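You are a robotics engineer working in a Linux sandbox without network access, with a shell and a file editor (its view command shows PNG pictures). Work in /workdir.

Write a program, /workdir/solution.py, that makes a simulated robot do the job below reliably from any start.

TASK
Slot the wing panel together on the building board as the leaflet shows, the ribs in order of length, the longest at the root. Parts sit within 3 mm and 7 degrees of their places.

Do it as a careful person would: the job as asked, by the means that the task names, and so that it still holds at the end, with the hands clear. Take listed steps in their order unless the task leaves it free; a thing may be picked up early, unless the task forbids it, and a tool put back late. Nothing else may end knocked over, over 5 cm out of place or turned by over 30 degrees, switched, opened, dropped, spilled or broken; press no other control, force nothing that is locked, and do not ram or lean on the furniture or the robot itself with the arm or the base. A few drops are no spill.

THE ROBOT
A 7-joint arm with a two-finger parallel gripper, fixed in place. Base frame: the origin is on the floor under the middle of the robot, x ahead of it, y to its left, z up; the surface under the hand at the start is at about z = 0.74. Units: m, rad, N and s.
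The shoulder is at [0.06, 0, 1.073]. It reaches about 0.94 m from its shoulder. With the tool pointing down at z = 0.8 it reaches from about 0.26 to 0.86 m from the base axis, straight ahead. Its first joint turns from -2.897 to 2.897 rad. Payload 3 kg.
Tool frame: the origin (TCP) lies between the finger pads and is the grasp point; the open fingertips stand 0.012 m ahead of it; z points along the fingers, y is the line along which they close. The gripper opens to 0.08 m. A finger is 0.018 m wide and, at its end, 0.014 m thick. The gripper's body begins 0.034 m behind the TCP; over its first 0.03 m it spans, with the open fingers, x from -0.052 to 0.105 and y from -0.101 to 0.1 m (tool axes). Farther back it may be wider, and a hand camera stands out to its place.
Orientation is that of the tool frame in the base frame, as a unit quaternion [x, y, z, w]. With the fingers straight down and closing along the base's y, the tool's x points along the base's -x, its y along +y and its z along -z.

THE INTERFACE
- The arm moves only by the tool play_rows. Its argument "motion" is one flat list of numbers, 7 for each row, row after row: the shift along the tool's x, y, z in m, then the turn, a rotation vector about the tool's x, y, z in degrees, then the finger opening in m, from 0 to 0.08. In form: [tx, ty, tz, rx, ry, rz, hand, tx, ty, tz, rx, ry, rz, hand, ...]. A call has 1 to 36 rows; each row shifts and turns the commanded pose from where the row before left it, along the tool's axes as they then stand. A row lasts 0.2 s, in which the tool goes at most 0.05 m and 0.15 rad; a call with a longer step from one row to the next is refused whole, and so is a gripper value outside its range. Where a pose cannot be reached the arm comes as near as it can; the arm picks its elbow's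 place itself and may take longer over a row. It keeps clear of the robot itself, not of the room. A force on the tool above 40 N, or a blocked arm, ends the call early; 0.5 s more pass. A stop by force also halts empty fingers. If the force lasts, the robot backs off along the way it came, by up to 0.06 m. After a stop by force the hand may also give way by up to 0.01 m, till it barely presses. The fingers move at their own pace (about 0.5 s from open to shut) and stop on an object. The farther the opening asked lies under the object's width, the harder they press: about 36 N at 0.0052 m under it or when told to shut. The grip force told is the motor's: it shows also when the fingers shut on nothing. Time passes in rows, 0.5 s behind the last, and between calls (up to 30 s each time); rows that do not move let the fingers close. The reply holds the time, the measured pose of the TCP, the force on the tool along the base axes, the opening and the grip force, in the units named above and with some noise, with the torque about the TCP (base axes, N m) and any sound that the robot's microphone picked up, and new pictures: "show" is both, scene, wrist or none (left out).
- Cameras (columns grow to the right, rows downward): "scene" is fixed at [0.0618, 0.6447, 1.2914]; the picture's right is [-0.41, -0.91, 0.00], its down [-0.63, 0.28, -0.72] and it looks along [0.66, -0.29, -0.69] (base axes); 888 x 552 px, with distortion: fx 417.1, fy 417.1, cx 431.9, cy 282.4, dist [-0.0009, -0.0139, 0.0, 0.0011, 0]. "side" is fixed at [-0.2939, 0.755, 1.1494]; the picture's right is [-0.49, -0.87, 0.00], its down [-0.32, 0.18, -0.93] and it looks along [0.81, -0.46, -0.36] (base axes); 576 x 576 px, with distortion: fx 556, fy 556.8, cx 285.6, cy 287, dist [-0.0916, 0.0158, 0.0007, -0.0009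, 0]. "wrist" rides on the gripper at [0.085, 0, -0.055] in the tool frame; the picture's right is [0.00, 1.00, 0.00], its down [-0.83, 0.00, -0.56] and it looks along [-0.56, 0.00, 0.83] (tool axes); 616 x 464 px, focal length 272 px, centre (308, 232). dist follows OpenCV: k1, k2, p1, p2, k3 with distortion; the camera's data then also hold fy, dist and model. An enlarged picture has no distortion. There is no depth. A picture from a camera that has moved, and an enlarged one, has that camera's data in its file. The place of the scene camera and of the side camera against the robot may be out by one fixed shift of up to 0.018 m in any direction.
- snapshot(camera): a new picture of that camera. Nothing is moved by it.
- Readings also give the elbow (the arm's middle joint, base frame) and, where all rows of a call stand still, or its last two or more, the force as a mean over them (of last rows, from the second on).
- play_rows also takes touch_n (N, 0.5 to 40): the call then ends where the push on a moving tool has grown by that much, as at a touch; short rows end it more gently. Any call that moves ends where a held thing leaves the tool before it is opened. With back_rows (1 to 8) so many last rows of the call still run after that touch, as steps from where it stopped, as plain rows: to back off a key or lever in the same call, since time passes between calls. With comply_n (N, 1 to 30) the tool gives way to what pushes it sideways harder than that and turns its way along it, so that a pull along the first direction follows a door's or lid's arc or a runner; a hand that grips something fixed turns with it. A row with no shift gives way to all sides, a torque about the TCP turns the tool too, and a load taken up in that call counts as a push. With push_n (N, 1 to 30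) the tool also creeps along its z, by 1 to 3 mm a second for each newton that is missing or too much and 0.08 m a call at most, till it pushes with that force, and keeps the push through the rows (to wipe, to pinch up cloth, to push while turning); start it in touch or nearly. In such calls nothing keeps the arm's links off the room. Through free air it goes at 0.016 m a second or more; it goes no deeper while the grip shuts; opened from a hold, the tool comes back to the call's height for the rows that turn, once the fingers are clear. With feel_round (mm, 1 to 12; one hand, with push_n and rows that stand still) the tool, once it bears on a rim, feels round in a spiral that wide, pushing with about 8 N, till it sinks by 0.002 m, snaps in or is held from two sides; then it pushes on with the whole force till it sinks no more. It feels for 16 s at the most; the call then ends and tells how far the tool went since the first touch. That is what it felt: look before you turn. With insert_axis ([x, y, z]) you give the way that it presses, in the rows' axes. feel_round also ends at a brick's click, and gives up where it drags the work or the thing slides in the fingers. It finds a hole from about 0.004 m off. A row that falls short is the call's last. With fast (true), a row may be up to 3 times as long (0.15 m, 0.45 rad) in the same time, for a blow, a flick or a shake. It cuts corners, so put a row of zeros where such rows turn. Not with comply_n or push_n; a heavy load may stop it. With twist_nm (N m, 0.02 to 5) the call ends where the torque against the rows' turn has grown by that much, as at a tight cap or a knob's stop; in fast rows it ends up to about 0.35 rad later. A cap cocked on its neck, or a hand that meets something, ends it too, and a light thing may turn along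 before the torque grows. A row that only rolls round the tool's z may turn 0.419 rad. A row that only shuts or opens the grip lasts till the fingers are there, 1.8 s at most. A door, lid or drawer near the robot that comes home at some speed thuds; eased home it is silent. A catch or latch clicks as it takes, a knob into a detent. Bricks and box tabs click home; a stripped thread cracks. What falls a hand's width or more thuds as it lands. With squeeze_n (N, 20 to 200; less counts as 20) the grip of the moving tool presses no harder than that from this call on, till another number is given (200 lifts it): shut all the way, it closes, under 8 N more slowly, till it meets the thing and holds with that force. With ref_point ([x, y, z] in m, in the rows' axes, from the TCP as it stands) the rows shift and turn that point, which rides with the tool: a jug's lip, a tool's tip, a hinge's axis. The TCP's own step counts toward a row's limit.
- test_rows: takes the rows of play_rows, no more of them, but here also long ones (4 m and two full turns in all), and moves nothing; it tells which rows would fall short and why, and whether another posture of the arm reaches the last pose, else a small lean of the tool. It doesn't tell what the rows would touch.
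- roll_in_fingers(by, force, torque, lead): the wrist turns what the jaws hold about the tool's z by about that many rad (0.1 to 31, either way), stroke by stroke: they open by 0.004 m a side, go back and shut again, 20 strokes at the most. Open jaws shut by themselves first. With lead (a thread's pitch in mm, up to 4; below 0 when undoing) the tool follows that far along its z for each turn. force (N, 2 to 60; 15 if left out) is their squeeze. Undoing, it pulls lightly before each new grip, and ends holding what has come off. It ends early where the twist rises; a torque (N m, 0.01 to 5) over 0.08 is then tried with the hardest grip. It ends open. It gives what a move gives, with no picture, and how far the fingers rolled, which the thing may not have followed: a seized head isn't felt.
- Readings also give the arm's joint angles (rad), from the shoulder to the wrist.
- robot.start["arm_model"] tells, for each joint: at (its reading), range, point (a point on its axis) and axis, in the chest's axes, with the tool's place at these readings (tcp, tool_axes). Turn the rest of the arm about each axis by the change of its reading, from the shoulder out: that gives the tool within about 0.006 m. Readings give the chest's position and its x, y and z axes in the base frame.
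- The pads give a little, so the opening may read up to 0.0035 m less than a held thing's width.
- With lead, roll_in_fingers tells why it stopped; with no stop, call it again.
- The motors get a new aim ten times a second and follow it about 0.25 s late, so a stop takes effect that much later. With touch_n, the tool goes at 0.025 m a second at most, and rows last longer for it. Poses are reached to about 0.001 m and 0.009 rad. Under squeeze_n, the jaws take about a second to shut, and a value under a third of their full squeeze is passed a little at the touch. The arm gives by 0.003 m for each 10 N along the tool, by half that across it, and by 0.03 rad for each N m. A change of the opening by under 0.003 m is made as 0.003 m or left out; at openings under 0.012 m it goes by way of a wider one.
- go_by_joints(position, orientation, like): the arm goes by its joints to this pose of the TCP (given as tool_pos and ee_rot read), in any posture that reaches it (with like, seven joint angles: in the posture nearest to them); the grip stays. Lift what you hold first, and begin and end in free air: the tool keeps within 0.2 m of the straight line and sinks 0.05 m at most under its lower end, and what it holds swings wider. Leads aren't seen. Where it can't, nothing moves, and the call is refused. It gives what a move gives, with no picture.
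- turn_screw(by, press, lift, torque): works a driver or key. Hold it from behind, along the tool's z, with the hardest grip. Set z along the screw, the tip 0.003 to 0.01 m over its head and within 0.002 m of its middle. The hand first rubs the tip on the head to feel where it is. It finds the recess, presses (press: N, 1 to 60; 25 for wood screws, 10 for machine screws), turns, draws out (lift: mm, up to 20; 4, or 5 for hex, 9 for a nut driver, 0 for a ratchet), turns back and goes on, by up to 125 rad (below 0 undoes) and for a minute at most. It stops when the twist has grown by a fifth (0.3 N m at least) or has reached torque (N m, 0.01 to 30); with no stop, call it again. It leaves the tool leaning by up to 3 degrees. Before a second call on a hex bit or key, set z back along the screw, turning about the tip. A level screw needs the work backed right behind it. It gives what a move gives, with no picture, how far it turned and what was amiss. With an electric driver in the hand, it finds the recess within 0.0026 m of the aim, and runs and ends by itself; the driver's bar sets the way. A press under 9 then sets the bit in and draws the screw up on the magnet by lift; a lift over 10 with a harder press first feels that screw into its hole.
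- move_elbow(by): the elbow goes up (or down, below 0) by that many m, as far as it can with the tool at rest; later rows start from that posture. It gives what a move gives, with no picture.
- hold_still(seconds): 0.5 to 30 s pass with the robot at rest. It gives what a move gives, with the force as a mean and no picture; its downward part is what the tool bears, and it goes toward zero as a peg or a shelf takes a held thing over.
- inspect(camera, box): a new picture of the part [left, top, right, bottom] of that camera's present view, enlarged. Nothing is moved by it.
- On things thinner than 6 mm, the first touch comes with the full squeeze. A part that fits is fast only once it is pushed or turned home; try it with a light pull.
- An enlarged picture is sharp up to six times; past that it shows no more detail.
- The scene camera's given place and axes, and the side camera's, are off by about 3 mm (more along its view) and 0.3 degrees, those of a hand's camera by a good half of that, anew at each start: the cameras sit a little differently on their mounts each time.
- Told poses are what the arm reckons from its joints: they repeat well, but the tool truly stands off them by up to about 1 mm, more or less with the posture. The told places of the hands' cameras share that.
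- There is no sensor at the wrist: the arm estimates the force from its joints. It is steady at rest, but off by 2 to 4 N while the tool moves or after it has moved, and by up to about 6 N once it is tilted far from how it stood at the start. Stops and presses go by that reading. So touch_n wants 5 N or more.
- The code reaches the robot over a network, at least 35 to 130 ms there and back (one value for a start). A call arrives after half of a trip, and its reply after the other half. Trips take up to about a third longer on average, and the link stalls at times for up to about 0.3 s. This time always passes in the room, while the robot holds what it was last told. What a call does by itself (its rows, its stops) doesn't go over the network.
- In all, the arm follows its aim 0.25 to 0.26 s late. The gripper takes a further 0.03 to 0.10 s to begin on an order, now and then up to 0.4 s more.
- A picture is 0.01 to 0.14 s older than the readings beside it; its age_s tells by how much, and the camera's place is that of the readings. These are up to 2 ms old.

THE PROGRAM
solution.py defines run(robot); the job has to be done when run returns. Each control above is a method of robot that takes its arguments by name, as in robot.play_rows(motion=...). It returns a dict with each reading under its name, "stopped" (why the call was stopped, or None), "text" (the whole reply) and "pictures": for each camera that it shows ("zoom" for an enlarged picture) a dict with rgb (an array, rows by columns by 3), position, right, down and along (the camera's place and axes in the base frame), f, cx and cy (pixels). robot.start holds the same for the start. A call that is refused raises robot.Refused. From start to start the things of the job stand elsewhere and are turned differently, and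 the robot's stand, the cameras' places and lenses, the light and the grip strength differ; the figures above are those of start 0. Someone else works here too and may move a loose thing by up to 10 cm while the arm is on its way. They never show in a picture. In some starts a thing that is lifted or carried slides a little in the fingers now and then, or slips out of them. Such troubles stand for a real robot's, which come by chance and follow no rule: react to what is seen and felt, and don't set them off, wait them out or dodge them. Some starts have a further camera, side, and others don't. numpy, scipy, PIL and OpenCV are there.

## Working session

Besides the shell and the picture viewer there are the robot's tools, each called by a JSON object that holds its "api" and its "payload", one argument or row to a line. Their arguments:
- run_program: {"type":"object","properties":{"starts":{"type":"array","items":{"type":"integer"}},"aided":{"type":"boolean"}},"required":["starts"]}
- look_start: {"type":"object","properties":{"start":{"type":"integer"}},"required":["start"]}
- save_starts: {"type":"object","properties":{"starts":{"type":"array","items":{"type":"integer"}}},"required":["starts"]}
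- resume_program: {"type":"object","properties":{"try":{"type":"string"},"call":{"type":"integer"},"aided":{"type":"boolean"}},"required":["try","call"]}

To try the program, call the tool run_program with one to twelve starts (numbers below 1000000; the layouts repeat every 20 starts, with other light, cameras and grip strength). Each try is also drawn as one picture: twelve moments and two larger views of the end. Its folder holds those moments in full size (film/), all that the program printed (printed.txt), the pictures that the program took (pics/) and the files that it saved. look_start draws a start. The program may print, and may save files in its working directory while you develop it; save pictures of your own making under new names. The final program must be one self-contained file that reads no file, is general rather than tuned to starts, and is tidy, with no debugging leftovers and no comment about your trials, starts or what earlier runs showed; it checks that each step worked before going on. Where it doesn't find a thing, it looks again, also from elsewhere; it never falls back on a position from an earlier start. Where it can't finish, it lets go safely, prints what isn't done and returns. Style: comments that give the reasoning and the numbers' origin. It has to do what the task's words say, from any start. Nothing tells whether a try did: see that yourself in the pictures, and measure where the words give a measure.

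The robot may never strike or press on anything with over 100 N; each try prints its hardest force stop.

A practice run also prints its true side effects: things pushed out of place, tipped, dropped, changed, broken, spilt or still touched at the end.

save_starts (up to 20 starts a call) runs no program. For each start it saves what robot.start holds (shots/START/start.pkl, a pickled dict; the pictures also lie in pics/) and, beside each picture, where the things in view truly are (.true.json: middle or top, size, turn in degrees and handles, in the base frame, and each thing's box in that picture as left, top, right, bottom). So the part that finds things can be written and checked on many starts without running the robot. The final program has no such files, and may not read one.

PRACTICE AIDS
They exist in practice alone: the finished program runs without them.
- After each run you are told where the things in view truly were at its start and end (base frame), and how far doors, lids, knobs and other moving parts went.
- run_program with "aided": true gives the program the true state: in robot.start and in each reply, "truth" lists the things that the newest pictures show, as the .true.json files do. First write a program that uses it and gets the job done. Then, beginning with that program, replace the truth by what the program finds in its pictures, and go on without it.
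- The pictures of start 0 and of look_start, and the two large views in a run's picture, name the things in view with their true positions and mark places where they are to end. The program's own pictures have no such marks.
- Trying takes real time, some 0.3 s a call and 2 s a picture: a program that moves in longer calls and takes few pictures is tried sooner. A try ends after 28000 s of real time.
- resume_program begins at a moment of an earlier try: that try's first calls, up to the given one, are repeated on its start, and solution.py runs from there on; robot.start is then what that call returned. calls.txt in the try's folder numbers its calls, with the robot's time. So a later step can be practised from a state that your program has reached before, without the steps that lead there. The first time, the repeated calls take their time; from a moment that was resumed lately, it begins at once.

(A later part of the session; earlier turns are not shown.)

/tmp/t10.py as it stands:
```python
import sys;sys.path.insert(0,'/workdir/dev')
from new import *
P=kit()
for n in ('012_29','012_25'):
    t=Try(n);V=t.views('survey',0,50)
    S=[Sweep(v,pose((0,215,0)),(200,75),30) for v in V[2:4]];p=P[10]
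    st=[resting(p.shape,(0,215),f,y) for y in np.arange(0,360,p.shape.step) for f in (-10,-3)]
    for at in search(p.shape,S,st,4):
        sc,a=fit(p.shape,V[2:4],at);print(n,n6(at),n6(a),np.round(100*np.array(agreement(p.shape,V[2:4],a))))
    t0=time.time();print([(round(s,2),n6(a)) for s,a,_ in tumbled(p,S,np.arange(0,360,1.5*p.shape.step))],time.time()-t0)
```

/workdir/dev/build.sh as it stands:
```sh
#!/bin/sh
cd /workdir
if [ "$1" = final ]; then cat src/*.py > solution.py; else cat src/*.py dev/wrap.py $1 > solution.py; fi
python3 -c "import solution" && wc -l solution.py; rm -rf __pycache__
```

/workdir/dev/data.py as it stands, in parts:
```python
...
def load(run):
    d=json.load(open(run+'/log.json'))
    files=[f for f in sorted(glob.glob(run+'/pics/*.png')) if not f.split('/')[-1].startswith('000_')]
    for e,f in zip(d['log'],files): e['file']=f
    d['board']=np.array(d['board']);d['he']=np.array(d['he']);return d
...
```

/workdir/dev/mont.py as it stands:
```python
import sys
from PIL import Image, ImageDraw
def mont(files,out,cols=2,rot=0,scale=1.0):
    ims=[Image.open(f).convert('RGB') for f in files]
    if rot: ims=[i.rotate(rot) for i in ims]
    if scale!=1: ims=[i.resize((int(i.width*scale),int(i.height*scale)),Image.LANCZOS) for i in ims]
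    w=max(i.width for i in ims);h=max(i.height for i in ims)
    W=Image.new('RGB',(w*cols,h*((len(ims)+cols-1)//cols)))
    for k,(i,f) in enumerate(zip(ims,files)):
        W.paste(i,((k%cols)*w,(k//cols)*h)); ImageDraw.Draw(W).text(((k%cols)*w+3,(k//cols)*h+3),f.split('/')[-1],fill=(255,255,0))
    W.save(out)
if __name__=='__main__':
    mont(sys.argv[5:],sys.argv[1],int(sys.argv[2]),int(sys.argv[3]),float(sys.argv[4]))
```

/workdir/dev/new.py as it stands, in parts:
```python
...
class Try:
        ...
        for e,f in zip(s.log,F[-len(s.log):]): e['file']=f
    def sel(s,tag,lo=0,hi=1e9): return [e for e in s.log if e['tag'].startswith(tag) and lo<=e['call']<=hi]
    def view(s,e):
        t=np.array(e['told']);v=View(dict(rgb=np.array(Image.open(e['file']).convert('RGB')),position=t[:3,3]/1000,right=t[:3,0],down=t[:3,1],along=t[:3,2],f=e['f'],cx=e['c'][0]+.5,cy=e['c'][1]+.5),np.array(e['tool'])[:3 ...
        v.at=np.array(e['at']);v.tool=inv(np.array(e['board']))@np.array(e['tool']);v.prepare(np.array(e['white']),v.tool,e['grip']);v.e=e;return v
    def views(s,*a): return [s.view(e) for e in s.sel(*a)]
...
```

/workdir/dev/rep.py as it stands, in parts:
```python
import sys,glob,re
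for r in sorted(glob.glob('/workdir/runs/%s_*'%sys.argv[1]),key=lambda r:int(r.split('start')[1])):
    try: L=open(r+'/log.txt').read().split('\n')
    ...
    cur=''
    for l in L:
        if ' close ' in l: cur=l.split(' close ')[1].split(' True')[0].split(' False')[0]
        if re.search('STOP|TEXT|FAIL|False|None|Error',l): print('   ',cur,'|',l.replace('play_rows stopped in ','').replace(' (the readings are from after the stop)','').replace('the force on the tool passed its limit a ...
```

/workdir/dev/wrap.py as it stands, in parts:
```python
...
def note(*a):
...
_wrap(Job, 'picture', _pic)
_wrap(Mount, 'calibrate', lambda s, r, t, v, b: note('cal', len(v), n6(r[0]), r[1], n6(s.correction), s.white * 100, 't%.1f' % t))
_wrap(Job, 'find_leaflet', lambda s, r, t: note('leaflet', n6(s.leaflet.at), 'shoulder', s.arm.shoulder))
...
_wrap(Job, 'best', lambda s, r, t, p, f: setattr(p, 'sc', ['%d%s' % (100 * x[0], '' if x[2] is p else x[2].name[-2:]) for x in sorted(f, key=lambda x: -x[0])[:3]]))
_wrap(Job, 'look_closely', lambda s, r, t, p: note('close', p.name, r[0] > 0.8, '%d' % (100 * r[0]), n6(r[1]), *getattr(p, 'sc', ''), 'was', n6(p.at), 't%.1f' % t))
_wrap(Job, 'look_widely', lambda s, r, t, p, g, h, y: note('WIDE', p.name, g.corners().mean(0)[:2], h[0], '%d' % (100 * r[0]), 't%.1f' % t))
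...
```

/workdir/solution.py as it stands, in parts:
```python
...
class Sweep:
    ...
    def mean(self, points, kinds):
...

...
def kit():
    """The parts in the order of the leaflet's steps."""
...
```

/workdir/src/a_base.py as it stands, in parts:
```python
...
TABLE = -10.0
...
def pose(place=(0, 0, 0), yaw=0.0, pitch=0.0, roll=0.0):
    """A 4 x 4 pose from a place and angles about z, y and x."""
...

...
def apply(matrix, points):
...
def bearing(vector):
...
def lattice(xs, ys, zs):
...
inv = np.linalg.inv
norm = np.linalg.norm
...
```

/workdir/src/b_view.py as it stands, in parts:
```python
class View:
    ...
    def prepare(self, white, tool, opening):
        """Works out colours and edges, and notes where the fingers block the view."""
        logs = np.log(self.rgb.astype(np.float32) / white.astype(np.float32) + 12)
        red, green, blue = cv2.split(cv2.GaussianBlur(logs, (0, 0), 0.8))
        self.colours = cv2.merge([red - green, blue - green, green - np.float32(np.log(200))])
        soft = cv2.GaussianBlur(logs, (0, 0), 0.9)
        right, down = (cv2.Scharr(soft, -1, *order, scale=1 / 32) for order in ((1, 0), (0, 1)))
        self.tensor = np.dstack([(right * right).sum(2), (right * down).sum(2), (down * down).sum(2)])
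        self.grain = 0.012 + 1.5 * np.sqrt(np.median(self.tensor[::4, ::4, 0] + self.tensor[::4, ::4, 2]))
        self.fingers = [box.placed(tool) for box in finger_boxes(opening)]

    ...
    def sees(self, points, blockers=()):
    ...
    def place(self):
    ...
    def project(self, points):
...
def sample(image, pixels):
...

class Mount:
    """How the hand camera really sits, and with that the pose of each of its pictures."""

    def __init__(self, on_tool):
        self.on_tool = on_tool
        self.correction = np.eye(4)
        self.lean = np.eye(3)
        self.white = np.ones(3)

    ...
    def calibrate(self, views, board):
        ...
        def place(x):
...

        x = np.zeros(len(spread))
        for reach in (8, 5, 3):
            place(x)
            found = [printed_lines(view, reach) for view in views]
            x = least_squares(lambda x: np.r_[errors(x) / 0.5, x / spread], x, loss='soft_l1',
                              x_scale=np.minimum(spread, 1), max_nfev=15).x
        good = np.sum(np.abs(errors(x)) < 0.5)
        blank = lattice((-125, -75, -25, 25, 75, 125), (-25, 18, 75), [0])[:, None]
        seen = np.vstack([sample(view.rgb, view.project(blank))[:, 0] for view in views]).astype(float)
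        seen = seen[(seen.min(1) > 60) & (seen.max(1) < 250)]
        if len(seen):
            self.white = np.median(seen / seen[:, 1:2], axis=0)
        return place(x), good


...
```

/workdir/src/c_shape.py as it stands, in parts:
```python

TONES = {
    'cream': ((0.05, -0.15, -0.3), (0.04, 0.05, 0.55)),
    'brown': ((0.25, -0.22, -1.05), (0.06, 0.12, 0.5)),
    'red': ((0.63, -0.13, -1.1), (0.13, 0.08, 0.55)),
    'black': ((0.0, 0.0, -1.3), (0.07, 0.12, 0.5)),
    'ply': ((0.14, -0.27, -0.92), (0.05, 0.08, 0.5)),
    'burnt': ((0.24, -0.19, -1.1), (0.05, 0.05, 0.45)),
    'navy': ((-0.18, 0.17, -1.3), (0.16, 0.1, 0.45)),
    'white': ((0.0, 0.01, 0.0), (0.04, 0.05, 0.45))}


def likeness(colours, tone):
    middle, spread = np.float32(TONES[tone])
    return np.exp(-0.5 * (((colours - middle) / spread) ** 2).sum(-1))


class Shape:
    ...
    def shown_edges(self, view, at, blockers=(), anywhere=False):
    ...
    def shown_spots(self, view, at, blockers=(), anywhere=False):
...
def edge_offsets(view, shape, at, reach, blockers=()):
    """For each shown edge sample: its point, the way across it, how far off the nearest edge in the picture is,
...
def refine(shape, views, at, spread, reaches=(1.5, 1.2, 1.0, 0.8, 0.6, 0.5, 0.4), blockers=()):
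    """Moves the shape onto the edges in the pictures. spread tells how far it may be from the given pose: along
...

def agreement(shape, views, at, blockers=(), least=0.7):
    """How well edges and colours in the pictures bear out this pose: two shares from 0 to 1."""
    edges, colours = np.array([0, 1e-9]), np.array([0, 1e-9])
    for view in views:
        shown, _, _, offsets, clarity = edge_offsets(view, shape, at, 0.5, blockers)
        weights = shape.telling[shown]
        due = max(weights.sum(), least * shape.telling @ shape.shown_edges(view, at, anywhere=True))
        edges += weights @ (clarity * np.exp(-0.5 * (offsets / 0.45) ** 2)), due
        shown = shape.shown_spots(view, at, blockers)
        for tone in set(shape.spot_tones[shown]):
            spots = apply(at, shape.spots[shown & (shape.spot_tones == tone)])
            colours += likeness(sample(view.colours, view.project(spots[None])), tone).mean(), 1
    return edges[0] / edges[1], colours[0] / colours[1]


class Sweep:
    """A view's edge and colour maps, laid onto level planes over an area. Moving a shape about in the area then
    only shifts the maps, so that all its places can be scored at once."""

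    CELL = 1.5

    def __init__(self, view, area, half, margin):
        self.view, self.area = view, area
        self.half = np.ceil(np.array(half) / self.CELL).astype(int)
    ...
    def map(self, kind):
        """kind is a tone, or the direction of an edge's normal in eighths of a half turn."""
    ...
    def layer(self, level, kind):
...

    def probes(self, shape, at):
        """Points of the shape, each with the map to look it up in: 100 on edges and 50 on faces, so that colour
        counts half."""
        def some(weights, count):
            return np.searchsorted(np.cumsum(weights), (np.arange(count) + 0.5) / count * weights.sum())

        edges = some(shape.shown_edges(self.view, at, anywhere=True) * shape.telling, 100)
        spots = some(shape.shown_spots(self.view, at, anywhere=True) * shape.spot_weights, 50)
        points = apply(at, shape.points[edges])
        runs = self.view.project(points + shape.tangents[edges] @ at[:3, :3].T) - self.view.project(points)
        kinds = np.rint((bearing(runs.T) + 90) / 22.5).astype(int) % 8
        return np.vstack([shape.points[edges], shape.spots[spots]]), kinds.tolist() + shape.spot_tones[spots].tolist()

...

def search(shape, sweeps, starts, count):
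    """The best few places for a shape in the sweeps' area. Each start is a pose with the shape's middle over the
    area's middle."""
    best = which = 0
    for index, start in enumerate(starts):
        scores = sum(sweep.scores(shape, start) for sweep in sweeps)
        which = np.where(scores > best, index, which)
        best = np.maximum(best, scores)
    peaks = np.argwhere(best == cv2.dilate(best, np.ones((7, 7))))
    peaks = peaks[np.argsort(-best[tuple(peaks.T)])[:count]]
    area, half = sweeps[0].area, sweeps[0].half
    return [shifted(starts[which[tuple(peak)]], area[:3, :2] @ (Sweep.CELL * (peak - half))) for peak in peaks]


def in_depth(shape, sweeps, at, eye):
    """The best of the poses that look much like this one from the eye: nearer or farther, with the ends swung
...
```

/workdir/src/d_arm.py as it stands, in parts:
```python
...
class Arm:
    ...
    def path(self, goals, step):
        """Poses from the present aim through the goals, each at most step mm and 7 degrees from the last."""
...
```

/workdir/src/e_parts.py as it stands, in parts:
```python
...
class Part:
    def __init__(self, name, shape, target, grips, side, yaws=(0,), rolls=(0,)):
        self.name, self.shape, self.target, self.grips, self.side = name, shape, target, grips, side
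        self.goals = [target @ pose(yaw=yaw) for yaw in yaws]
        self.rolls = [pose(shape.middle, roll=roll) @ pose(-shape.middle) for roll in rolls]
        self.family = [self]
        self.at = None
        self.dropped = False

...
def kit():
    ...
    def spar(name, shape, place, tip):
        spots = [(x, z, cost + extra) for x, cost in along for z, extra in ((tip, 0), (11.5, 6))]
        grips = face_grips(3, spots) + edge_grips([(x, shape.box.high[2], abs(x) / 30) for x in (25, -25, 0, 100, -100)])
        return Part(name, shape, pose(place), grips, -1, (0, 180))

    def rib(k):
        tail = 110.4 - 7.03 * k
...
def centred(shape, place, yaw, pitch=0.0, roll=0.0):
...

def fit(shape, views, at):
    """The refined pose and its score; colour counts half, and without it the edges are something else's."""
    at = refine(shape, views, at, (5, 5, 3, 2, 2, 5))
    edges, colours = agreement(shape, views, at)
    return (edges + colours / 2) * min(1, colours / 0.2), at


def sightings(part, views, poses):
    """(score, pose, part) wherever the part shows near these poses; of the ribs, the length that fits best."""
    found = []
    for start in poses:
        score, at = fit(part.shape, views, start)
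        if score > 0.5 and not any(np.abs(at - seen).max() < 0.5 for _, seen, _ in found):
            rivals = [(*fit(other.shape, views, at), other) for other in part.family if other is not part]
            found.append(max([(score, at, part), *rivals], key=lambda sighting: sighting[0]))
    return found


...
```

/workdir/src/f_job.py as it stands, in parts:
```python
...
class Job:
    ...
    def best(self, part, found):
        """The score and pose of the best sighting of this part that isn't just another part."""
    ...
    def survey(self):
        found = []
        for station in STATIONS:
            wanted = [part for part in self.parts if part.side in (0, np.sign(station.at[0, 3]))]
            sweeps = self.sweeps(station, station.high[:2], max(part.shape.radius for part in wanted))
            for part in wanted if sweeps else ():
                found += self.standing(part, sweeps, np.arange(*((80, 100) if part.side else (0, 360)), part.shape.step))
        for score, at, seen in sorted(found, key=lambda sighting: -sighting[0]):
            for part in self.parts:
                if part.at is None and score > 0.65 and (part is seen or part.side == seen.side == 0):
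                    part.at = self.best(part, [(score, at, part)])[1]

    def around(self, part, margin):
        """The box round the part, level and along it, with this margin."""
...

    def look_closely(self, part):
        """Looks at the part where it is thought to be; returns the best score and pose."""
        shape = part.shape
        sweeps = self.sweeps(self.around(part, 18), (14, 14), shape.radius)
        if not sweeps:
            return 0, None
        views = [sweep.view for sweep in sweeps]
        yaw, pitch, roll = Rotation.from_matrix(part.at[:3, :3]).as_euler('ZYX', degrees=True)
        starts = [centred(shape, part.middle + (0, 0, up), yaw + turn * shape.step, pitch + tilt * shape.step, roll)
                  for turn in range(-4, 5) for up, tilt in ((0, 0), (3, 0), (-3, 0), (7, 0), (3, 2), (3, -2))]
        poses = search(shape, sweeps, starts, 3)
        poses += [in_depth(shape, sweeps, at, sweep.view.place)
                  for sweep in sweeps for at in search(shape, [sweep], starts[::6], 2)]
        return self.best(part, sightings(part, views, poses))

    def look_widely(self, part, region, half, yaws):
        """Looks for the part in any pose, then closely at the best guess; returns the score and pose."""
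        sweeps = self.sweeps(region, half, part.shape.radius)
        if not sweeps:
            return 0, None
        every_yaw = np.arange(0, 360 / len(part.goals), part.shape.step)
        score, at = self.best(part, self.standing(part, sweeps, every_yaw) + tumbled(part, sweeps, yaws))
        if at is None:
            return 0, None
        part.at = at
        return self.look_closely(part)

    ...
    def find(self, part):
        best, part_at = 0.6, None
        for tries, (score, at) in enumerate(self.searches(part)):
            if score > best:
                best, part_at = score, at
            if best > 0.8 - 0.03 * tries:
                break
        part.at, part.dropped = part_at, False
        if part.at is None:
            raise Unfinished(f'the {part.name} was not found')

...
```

```bash
cd /workdir && cat > /tmp/t12.py <<'E'
import pickle,numpy as np
np.set_printoptions(precision=2,suppress=True,linewidth=220)
D=pickle.load(open('/tmp/tones.pkl','rb'))
def f(rgb,w):
    l=np.log(rgb/w+12);return np.c_[l[:,0]-l[:,1],l[:,2]-l[:,1],l[:,1]-np.log(200)]
for tone in ('cream','brown','red','black','ply','burnt','navy','white'):
    print(tone);allc=[]
    for n,d in D.items():
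        w=d['mat']/np.array([.32,.49,.415])/200
        S=[s for s in d['samples'] if s[1]==tone]
        if not S: continue
        c=f(np.vstack([s[2] for s in S]),w);up=np.concatenate([s[3] for s in S])>.5;allc.append(c)
        if tone in('navy','white','cream'): print('   ',n,np.median(c[up],0) if up.any() else '',np.median(c[~up],0) if (~up).any() else '',len(c))
    c=np.vstack(allc);print('  ALL',np.percentile(c,(10,25,50,75,90),axis=0).T.ravel())
E
python3 /tmp/t12.py
```

```text
cream
    012_22 [ 0.05 -0.13 -0.02] [ 0.06 -0.18 -0.7 ] 756
    012_23 [ 0.05 -0.12  0.  ] [ 0.06 -0.17 -0.73] 750
    012_24 [ 0.03 -0.13 -0.03] [ 0.05 -0.2  -0.76] 757
    012_25 [ 0.1  -0.08 -0.01] [ 0.11 -0.18 -0.78] 748
    012_26 [ 0.03 -0.12 -0.03] [ 0.06 -0.19 -0.85] 756
    012_27 [ 0.04 -0.13  0.  ] [ 0.05 -0.2  -0.78] 757
    012_28 [ 0.04 -0.12 -0.03] [ 0.05 -0.19 -0.77] 756
    012_29 [-0.12 -0.1  -0.01] [ 0.05 -0.19 -0.77] 757
    012_30 [ 0.05 -0.13 -0.01] [ 0.06 -0.19 -0.79] 756
    012_32 [ 0.05 -0.13 -0.02] [ 0.05 -0.18 -0.76] 750
    012_34 [ 0.04 -0.11  0.06] [ 0.06 -0.19 -0.76] 695
    012_35 [ 0.  -0.1  0. ] [ 0.04 -0.18 -0.71] 747
  ALL [ 0.    0.03  0.04  0.06  0.08 -0.22 -0.18 -0.14 -0.11 -0.09 -0.92 -0.74 -0.23  0.    0.07]
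brown
  ALL [ 0.18  0.22  0.25  0.28  0.31 -0.36 -0.26 -0.19 -0.14 -0.1  -1.61 -1.36 -1.12 -0.78 -0.66]
red
  ALL [ 0.52  0.6   0.65  0.68  0.7  -0.21 -0.16 -0.12 -0.1  -0.09 -1.75 -1.47 -1.14 -0.85 -0.79]
black
  ALL [-0.07 -0.03 -0.02 -0.    0.07 -0.16 -0.05  0.04  0.06  0.07 -1.75 -1.51 -1.25 -1.12 -0.99]
ply
  ALL [ 0.08  0.1   0.12  0.15  0.2  -0.35 -0.3  -0.25 -0.22 -0.19 -1.25 -1.08 -0.88 -0.69 -0.55]
burnt
  ALL [ 0.21  0.22  0.23  0.24  0.25 -0.21 -0.2  -0.19 -0.18 -0.16 -1.21 -1.14 -1.05 -0.97 -0.9 ]
navy
    012_24 [-0.13  0.2  -1.29] [-0.07  0.07 -1.55] 296
    012_26 [-0.14  0.22 -1.28] [-0.08  0.1  -1.54] 295
    012_28 [-0.13  0.2  -1.26] [-0.07  0.07 -1.49] 295
    012_29 [-0.11  0.19 -1.17] [-0.06  0.07 -1.45] 148
    012_30 [-0.14  0.22 -1.21] [-0.07  0.07 -1.51] 273
    012_32 [-0.14  0.2  -1.19] [-0.1   0.1  -1.49] 370
  ALL [-0.38 -0.2  -0.11 -0.06 -0.02 -0.02  0.07  0.14  0.22  0.25 -1.84 -1.61 -1.45 -1.06 -0.69]
white
    012_24 [-0.02  0.02  0.02]  64
    012_26 [-0.02  0.03 -0.03]  64
    012_28 [-0.01  0.01 -0.01]  64
    012_29 [-0.12  0.03  0.01]  32
    012_30 [-0.    0.01  0.07]  64
    012_32 [-0.01  0.01  0.03]  80
  ALL [-0.03 -0.02 -0.01  0.    0.03 -0.04  0.    0.02  0.03  0.03 -0.65 -0.19  0.01  0.1   0.15]
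```

```bash
cd /workdir && python3 - <<'E'
import re
p='src/b_view.py';s=open(p).read()
s=s.replace("""        logs = np.log(self.rgb.astype(np.float32) / white.astype(np.float32) + 12)
""","""        levels = np.float32(self.rgb * (200 / white))
        levels = np.where(self.rgb > 250, levels.max(2, keepdims=True), levels)
        logs = np.log(levels + 12)
""")
s=s.replace("self.white = np.ones(3)","self.white = np.full(3, 200.0)")
old=s[s.index("        blank = lattice((-125"):s.index("        return place(x), good")]
s=s.replace(old,"""        self.white = white_level(views)
""")
s=s.replace("class Mount:",'''def white_level(views):
    """The colour that the board's paper has in these pictures; where that is clipped, the mat stands in for it."""
    def colour(points):
        seen = [sample(view.rgb, view.project(points[None]))[0, view.sees(points)] for view in views]
        return np.median(np.vstack(seen), axis=0)

    board = colour(lattice((-125, -75, -25, 25, 75, 125), (-25, 18, 75), [0]))
    mat = colour(lattice(np.arange(-180, 181, 15), (-80, 165, 180, 195), [TABLE]))
    return board if board.max() < 245 else mat / (0.32, 0.49, 0.415)


class Mount:''')
open(p,'w').write(s)
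E
cat > /tmp/t12.py <<'E'
import pickle,numpy as np
np.set_printoptions(precision=2,suppress=True,linewidth=220)
D=pickle.load(open('/tmp/tones.pkl','rb'))
def f(rgb,w):
    lv=rgb*200/w;lv=np.where(rgb>250,lv.max(1,keepdims=True),lv)
    l=np.log(lv+12);return np.c_[l[:,0]-l[:,1],l[:,2]-l[:,1],l[:,1]-np.log(200)]
for tone in ('cream','brown','red','black','ply','burnt','navy','white'):
    allc=[];U=[];med=[]
    for n,d in D.items():
        w=d['board'] if d['board'].max()<245 else d['mat']/np.array([.32,.49,.415])
        S=[s for s in d['samples'] if s[1]==tone]
        if not S: continue
        c=f(np.vstack([s[2] for s in S]),w);up=np.concatenate([s[3] for s in S])>.5;allc.append(c);U.append(up);med.append(np.median(c,0))
    c=np.vstack(allc);up=np.concatenate(U);print(tone,'between starts',np.std(med,0))
    for k,m in(('up',up),('side',~up)):
        if m.any(): print('   ',k,m.sum(),np.percentile(c[m],(10,50,90),axis=0).T.ravel())
E
python3 /tmp/t12.py
```

```text
cream between starts [0.02 0.01 0.06]
    up 4944 [ 0.01  0.05  0.07 -0.16 -0.13 -0.1  -0.22 -0.01  0.12]
    side 4041 [ 0.02  0.06  0.1  -0.26 -0.2  -0.14 -0.99 -0.76 -0.48]
brown between starts [0.02 0.02 0.06]
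    up 3050 [ 0.21  0.27  0.32 -0.25 -0.17 -0.1  -1.13 -0.79 -0.6 ]
    side 3170 [ 0.17  0.26  0.33 -0.4  -0.25 -0.13 -1.74 -1.33 -1.08]
red between starts [0.01 0.01 0.06]
    up 840 [ 0.64  0.67  0.7  -0.13 -0.11 -0.08 -1.05 -0.84 -0.76]
    side 867 [ 0.45  0.61  0.72 -0.24 -0.16 -0.1  -1.86 -1.46 -1.21]
black between starts [0.01 0.   0.02]
    up 924 [-0.03 -0.02  0.    0.04  0.05  0.08 -1.37 -1.15 -0.83]
    side 476 [-0.24  0.03  0.17 -0.24 -0.11 -0.02 -1.94 -1.63 -1.32]
ply between starts [0.02 0.03 0.06]
    side 6515 [ 0.09  0.13  0.21 -0.35 -0.25 -0.19 -1.25 -0.88 -0.55]
burnt between starts [0.02 0.02 0.04]
    up 10052 [ 0.22  0.24  0.26 -0.22 -0.19 -0.16 -1.21 -1.04 -0.9 ]
    side 38 [ 0.14  0.21  0.24 -0.31 -0.21 -0.17 -1.68 -1.24 -1.09]
navy between starts [0.01 0.01 0.02]
    up 772 [-0.19 -0.13 -0.06  0.12  0.2   0.26 -1.85 -1.23 -0.62]
    side 905 [-0.4  -0.07  0.01 -0.04  0.08  0.21 -1.8  -1.5  -0.78]
white between starts [0.   0.01 0.02]
    up 368 [-0.01 -0.    0.04 -0.04  0.02  0.03 -0.64  0.02  0.17]
```

```bash
cd /workdir && python3 - <<'E'
p='src/c_shape.py';s=open(p).read()
old=s[s.index("TONES = {"):s.index("def likeness")]
s=s.replace(old,'''TONES = {
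    'cream': ((0.05, -0.16, -0.35), (0.04, 0.055, 0.55)),
    'brown': ((0.265, -0.2, -1.05), (0.06, 0.11, 0.5)),
    'red': ((0.65, -0.13, -1.1), (0.11, 0.07, 0.5)),
    'black': ((-0.01, 0.02, -1.3), (0.07, 0.1, 0.45)),
    'ply': ((0.14, -0.26, -0.9), (0.05, 0.08, 0.45)),
    'burnt': ((0.24, -0.19, -1.05), (0.045, 0.05, 0.35)),
    'navy': ((-0.11, 0.15, -1.35), (0.09, 0.09, 0.45)),
    'white': ((0.0, 0.01, 0.0), (0.04, 0.05, 0.45))}


''')
old=s[s.index("def agreement("):s.index("class Sweep")]
s=s.replace(old,'''def agreement(shape, views, at, blockers=(), least=0.7):
    """How well edges and colours in the pictures bear out this pose: two shares from 0 to 1."""
    edges, tones = np.array([0, 1e-9]), {}
    for view in views:
        shown, _, _, offsets, clarity = edge_offsets(view, shape, at, 0.5, blockers)
        weights = shape.telling[shown]
        due = max(weights.sum(), least * shape.telling @ shape.shown_edges(view, at, anywhere=True))
        edges += weights @ (clarity * np.exp(-0.5 * (offsets / 0.45) ** 2)), due
        shown = shape.shown_spots(view, at, blockers)
        for tone in set(shape.spot_tones[shown]):
            spots = apply(at, shape.spots[shown & (shape.spot_tones == tone)])
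            tones.setdefault(tone, []).extend(likeness(sample(view.colours, view.project(spots[None])), tone)[0])
    colours = np.prod([np.mean(seen) ** (1 / len(tones)) for seen in tones.values()]) if tones else 0
    return edges[0] / edges[1], colours


def verdict(edges, colours):
    """One score from both shares: colour counts half, and without it the edges are something else's."""
    return (edges + colours / 2) * np.minimum(1, colours / 0.2)


''')
old=s[s.index("    def probes("):s.index("def search(")]
s=s.replace(old,'''    def rate(self, shape, at, total):
        """The verdict on 100 points of the shape's edges and 50 of its faces. total(points, kinds) adds up the
        maps of those kinds at those points."""
        def some(weights, count):
            return np.searchsorted(np.cumsum(weights), (np.arange(count) + 0.5) / count * weights.sum())

        edges = some(shape.shown_edges(self.view, at, anywhere=True) * shape.telling, 100)
        spots = some(shape.shown_spots(self.view, at, anywhere=True) * shape.spot_weights, 50)
        points = apply(at, shape.points[edges])
        runs = self.view.project(points + shape.tangents[edges] @ at[:3, :3].T) - self.view.project(points)
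        kinds = np.rint((bearing(runs.T) + 90) / 22.5).astype(int) % 8
        tones, colours = set(shape.spot_tones[spots].tolist()), 1
        for tone in tones:
            points = shape.spots[spots][shape.spot_tones[spots] == tone]
            colours *= np.float32(total(points, [tone] * len(points))) / (100 * len(points))
        return verdict(np.float32(total(shape.points[edges], kinds.tolist())) / 100 ** 2, colours ** (1 / len(tones)))

    def scores(self, shape, at):
        """The score of the shape at every shift of this pose over the area."""
        def total(points, kinds):
            rows, columns = 2 * self.half + 1
            sums = np.zeros((rows, columns), np.uint16)
            cells = np.rint(apply(inv(self.area) @ at, points) / self.CELL).astype(int) + (self.margin, self.margin, 0)
            for (row, column, level), kind in zip(cells.tolist(), kinds):
                sums += self.layer(level, kind)[row:row + rows, column:column + columns]
            return sums

        return self.rate(shape, at, total)

    def scores_of(self, shape, at, poses):
        """The scores of the shape at many poses near this one."""
        def total(points, kinds):
            pixels = self.view.project(points @ poses[:, :3, :3].transpose(0, 2, 1) + poses[:, None, :3, 3])
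            return sum(sample(self.map(kind), pixels[:, [k == kind for k in kinds]]).sum(1) for kind in set(kinds))

        return self.rate(shape, at, total)


''')
open(p,'w').write(s)
p='src/e_parts.py';s=open(p).read()
old=s[s.index("def fit("):s.index("def sightings")]
s=s.replace(old,'''def fit(shape, views, at):
    """The score and the refined pose; nothing lies in the table."""
    at = refine(shape, views, at, (5, 5, 3, 2, 2, 5))
    sunk = apply(at, shape.points)[:, 2].min() < TABLE - 4
    return 0 if sunk else verdict(*agreement(shape, views, at)), at


''')
open(p,'w').write(s)
p='dev/new.py';s=open(p).read()
s=s.replace("v.prepare(np.array(e['white']),v.tool,e['grip'])","v.prepare(s.white if s.white is not None else np.array(e['white']),v.tool,e['grip'])")
s=s.replace("    def sel(s","""        s.white=None
        if max(s.log[-1]['white'])<5:
            s.white=np.ones(3)*200;s.white=white_level(s.views('',3,18))
    def sel(s""")
open(p,'w').write(s)
E
python3 /tmp/t10.py
```

```text
012_29 [ -7.5 176.  -10.  -31.4   0.    0. ] [ -7.5 175.7  -9.6 -28.1  -0.5   0.2] [63. 54.]
012_29 [-109.5  203.   -10.    60.5    0.     0. ] [-108.9  202.6   -9.5   62.3    0.3   -1.3] [57. 48.]
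012_29 [  4.5 170.  -10.  155.7   0.    0. ] [  3.4 169.8  -9.7 151.8  -2.6  -0.2] [34. 41.]
012_29 [-102.   215.   -10.  -122.2    0.     0. ] [-102.2  215.5   -9.3 -119.6    0.6    0.4] [27. 35.]
[(np.float64(0.9), array([ -7.5, 175.7,  -9.6, -28.1,  -0.5,   0.2])), (np.float64(0.81), array([-108.9,  202.5,   -9.4,   62.5,    0.4,   -1.3]))] 10.009820222854614
012_25 [  36.   162.5  -10.  -178.4    0.     0. ] [ 36.4 162.   -9.5 179.5   0.8   0.2] [47. 36.]
012_25 [ 24.  162.5 -10.   -5.4   0.    0. ] [ 22.5 162.4  -9.8  -1.1  -0.7   0.2] [30. 26.]
012_25 [ 49.5 146.  -10.  -78.9   0.    0. ] [ 50.5 145.7 -12.7 -81.7  -0.8   0.1] [15. 35.]
012_25 [ 33.  144.5 -10.   21.6   0.    0. ] [ 32.3 144.5 -10.7  21.4  -1.5   0.3] [13. 10.]
[(np.float64(0.66), array([ 36.4, 162. ,  -9.5, 179.3,   0.8,   0.1]))] 9.748298406600952
```

```bash
cd /workdir && cat > /tmp/t13.py <<'E'
import sys;sys.path.insert(0,'/workdir/dev')
from new import *
D=pickle.load(open('/tmp/tones.pkl','rb'));P={p.name:p for p in kit()}
R={}
for n,d in D.items():
    t=Try(n);row=[]
    for name,c,x in d['closes']:
        V=t.views('look_closely',c-5,c)[-2:];p=P[name];at=pose(x[:3],*x[3:])
        sc,a=fit(p.shape,V,at);placed=abs(at[0,3])<170 and -50<at[1,3]<130
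        alt=[fit(p.shape,V,at@pose((dx,0,0)))[0] for dx in ((-50,50,-25,25) if p.shape.radius>100 else (-13,13))]
        R.setdefault((name.split()[0],placed),[]).append((int(100*sc),int(100*max(alt)),n))
for k,v in sorted(R.items()):
    a=np.array([x[:2] for x in v]);print(k,len(v),'true',np.percentile(a[:,0],(0,10,50,100)),'shifted',np.percentile(a[:,1],(0,50,90,100)),'margin',(a[:,0]-a[:,1]).min(),min(v)[2])
E
python3 /tmp/t13.py
```

```text
('brown', np.False_) 12 true [ 73.   77.8  87.  100. ] shifted [58.  71.  76.9 80. ] margin 14 012_32
('brown', np.True_) 13 true [ 74.   79.2 105.  112. ] shifted [61.  86.  88.6 90. ] margin 13 012_25
('carbon', np.False_) 6 true [ 95.   97.5 108.5 111. ] shifted [80.  90.5 92.5 93. ] margin 15 012_30
('carbon', np.True_) 5 true [ 92.   92.8 101.  104. ] shifted [80.  87.  90.2 91. ] margin 11 012_30
('leading', np.False_) 5 true [111. 111. 116. 122.] shifted [ 92.   99.  101.4 103. ] margin 14 012_30
('leading', np.True_) 5 true [ 91.   91.4 102.  105. ] shifted [83.  87.  90.4 92. ] margin 8 012_32
('pale', np.False_) 12 true [ 81.  87.  93. 101.] shifted [65.  79.5 81.9 84. ] margin 12 012_25
('pale', np.True_) 12 true [67.  72.7 85.  90. ] shifted [55.  72.  73.9 76. ] margin 11 012_25
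('rib', np.False_) 54 true [ 47.  101.3 110.  121. ] shifted [21.  42.  53.7 59. ] margin 7 012_27
('rib', np.True_) 59 true [ 51.  53. 118. 127.] shifted [27.  43.  48.2 53. ] margin 3 012_27
('servo', np.False_) 12 true [ 99.  101.1 104.5 111. ] shifted [34.  41.5 48.  50. ] margin 55 012_30
('servo', np.True_) 11 true [102. 105. 106. 108.] shifted [45. 46. 48. 49.] margin 56 012_30
('trailing', np.False_) 12 true [ 97. 106. 112. 118.] shifted [ 84. 100. 103. 105.] margin 8 012_29
('trailing', np.True_) 12 true [ 84.   88.6 100.  107. ] shifted [74.  89.5 95.8 96. ] margin 9 012_25
```

```bash
cd /workdir && python3 - <<'E'
p='src/f_job.py';s=open(p).read()
s=s.replace("if part.at is None and score > 0.65 and (part is seen","if part.at is None and (part is seen")
old=s[s.index("    def look_closely("):s.index("    def look_widely")]
s=s.replace(old,'''    def look_closely(self, part, again=True):
        """Looks at the part where it is thought to be; returns the best score and pose."""
        shape = part.shape
        sweeps = self.sweeps(self.around(part, 18), (max(14, 0.65 * shape.radius), 14), shape.radius)
        if not sweeps:
            return 0, None
        views = [sweep.view for sweep in sweeps]
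        yaw, pitch, roll = Rotation.from_matrix(part.at[:3, :3]).as_euler('ZYX', degrees=True)
        starts = [centred(shape, part.middle + (0, 0, up), yaw + turn * shape.step, pitch + tilt * shape.step, roll)
                  for turn in range(-4, 5) for up, tilt in ((0, 0), (3, 0), (-3, 0), (7, 0), (3, 2), (3, -2))]
        poses = search(shape, sweeps, starts, 3)
        poses += [in_depth(shape, sweeps, at, sweep.view.place)
                  for sweep in sweeps for at in search(shape, [sweep], starts[::6], 2)]
        score, at = self.best(part, sightings(part, views, poses))
        if again and at is not None and norm(apply(at, shape.middle) - part.middle) > 15:
            part.at = at
            return self.look_closely(part, again=False)
        return score, at

''')
s=s.replace("best, part_at = 0.6, None","best, part_at = 0.8 * part.sure, None")
s=s.replace("if best > 0.8 - 0.03 * tries:","if best > part.sure * (1 - 0.04 * tries) and part_at is not None:")
open(p,'w').write(s)
p='src/e_parts.py';s=open(p).read()
s=s.replace("yaws=(0,), rolls=(0,)):","yaws=(0,), rolls=(0,), sure=0.8):")
s=s.replace("        self.family = [self]\n","        self.sure = sure\n        self.family = [self]\n")
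s=s.replace("grips, -1, (0, 180))\n\n    def rib","grips, -1, (0, 180), sure=0.63)\n\n    def rib")
open(p,'w').write(s)
p='dev/wrap.py';s=open(p).read()
s=s.replace("lambda s, r, t, p: note('close', p.name, r[0] > 0.8,","lambda s, r, t, p, again=True: note('close', p.name, r[0] > p.sure,").replace("s.white * 100","s.white")
open(p,'w').write(s)
E
dev/build.sh
```

```text
1319 solution.py
```

{"api": "run_program", "payload": {
  "starts": [29]
}}

```text
start 29: the program ran to its end; ended at 726 s after 340 calls; force stops 0; side effects: none; picture: runs/013_start29/film.png
truly, at the start (base frame, m): main spar middle [0.246, 0.629, 0.749], turned 46.0 degrees; low spar middle [0.259, 0.572, 0.755], turned 49.0 degrees; trailing edge middle [0.355, 0.518, 0.752], turned 44.0 degrees; leading edge middle [0.332, 0.549, 0.753], turned 45.0 degrees; carbon spar middle [0.306, 0.575, 0.751], turned 45.0 degrees; wing rib middle [0.684, 0.076, 0.759], turned 45.0 degrees; wing rib middle [0.791, 0.211, 0.759], turned 45.0 degrees; wing rib middle [0.622, 0.127, 0.759], turned 45.0 degrees; wing rib middle [0.814, 0.178, 0.759], turned 45.0 degrees; wing rib middle [0.702, 0.038, 0.759], turned 45.0 degrees; wing rib middle [0.643, 0.092, 0.759], turned 45.0 degrees; wing rib middle [0.75, 0.227, 0.759], turned 45.0 degrees; wing servo middle [0.517, 0.509, 0.755], turned -72.0 degrees; wing servo middle [0.57, 0.418, 0.755], turned -163.0 degrees
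truly, at the end (base frame, m): main spar middle [0.452, 0.289, 0.759], turned 135.0 degrees; low spar middle [0.477, 0.314, 0.757], turned 135.0 degrees; trailing edge middle [0.521, 0.358, 0.754], turned 127.0 degrees; leading edge middle [0.424, 0.263, 0.759], turned 135.0 degrees; carbon spar middle [0.452, 0.288, 0.774], turned 135.0 degrees; wing rib middle [0.37, 0.419, 0.763], turned 45.0 degrees; wing rib middle [0.403, 0.381, 0.763], turned 45.0 degrees; wing rib middle [0.435, 0.343, 0.763], turned 45.0 degrees; wing rib middle [0.468, 0.305, 0.763], turned 45.0 degrees; wing rib middle [0.501, 0.267, 0.763], turned 46.0 degrees; wing rib middle [0.534, 0.23, 0.763], turned 44.0 degrees; wing rib middle [0.567, 0.192, 0.763], turned 45.0 degrees; wing servo middle [0.518, 0.249, 0.766], turned -45.0 degrees; wing servo middle [0.411, 0.354, 0.766], turned -45.0 degrees; wing leaflet middle [0.705, 0.566, 0.873], turned -46.0 degrees
```

```bash
cd /workdir && python3 - <<'E'
p='dev/rep.py';s=open(p).read()
s=s.replace("'STOP|TEXT|FAIL|False|None|Error'","'STOP|TEXT|FAIL|False|None|Error|WIDE|STAND|DROP'")
open(p,'w').write(s)
E
python3 dev/rep.py 013; grep -A16 survey runs/013_start29/log.txt | cut -c1-150; tail -3 runs/013_start29/log.txt
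```

```text
== 013_start29 picks 14 feel 0   726.0 c340 END cpu 49
 104.5 c45 survey t18.6 
      trailing edge [-230.1   94.7   -2.1   88.7   -0.     0. ] ['91'] 
      brown spar [-385.6   95.9   -9.9   91.1   -0.    -0.3] ['77'] 
      pale spar [-336.2   64.4   -2.1   94.2   -0.     0.2] ['81'] 
      rib 1 [315.1 -19.9  -3.9  90.    0.1  -0.1] ['105'] 
      rib 2 [295.1 155.1  -4.   90.    0.1  -0. ] ['99'] 
      rib 3 [235.1 -19.9  -3.9  90.    0.1  -0.4] ['97'] 
      rib 4 [335.1 155.1  -3.9  89.9   0.1   0.1] ['103'] 
      rib 5 [355.2 -19.8  -4.   90.    0.   -0.3] ['106'] 
      rib 6 [275.  -19.9  -3.9  89.9   0.2   0.1] ['108'] 
      rib 7 [255.2 155.1  -4.1  89.9   0.1  -0.3] ['101'] 
      servo 1 [ -7.6 175.5 -10.  -27.2  -0.3   0.4] ['88'] 
      servo 2 [-109.1  202.3   -9.5   62.4    0.1   -1.1] ['78'] 
      leading edge [-268.7  100.1   -2.1   90.     0.     0.4] ['104'] 
      carbon spar [-304.5  100.2   -2.    89.9    0.    -2.6] ['99']
 116.8 c50 close trailing edge True 97 [-230.1   94.5   -2.3   88.7   -0.    -1.2] 97 87 78 was [-230.1   94.7   -2.1   88.7   -0.     0. ] t0.6
 116.8 c50   plan [-0.   0.  12.5  0.  -0. ] 16.0 [  0.   98.8   0.  172. ] t0.0
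 715.9 c334 close carbon spar True 101 [   0.5    0.4   20.5 -179.9   -0.    -1.2] 101 90 88 was [   0.4    0.1   20.5 -179.8   -0.1    0. ] t0.6
 726.0 c340 panel tre:98[0.6 0.2 1.2] brr:26[0.6 1.2 0.5] par:63[0.5 0.1 0.1] ri1:76[0.1 0.7 2.4] ri2:73[0.4 0.5 1. ] ri3:73[0.2 0.8 0.5] ri4:94[0.6 1.8 1.1] ri5:78[0.8 0.6 1.4] ri6:70[0.4 0.3 0.8] ri7:69[0.7 0.9 2.5] se1:81[0.9 0.6 1.1] se2:81[1.  0.7 0.8] lee:98[0.9 0.3 0.7] car:101[0.7 0.1 3. ]
 726.0 c340 END cpu 49
```

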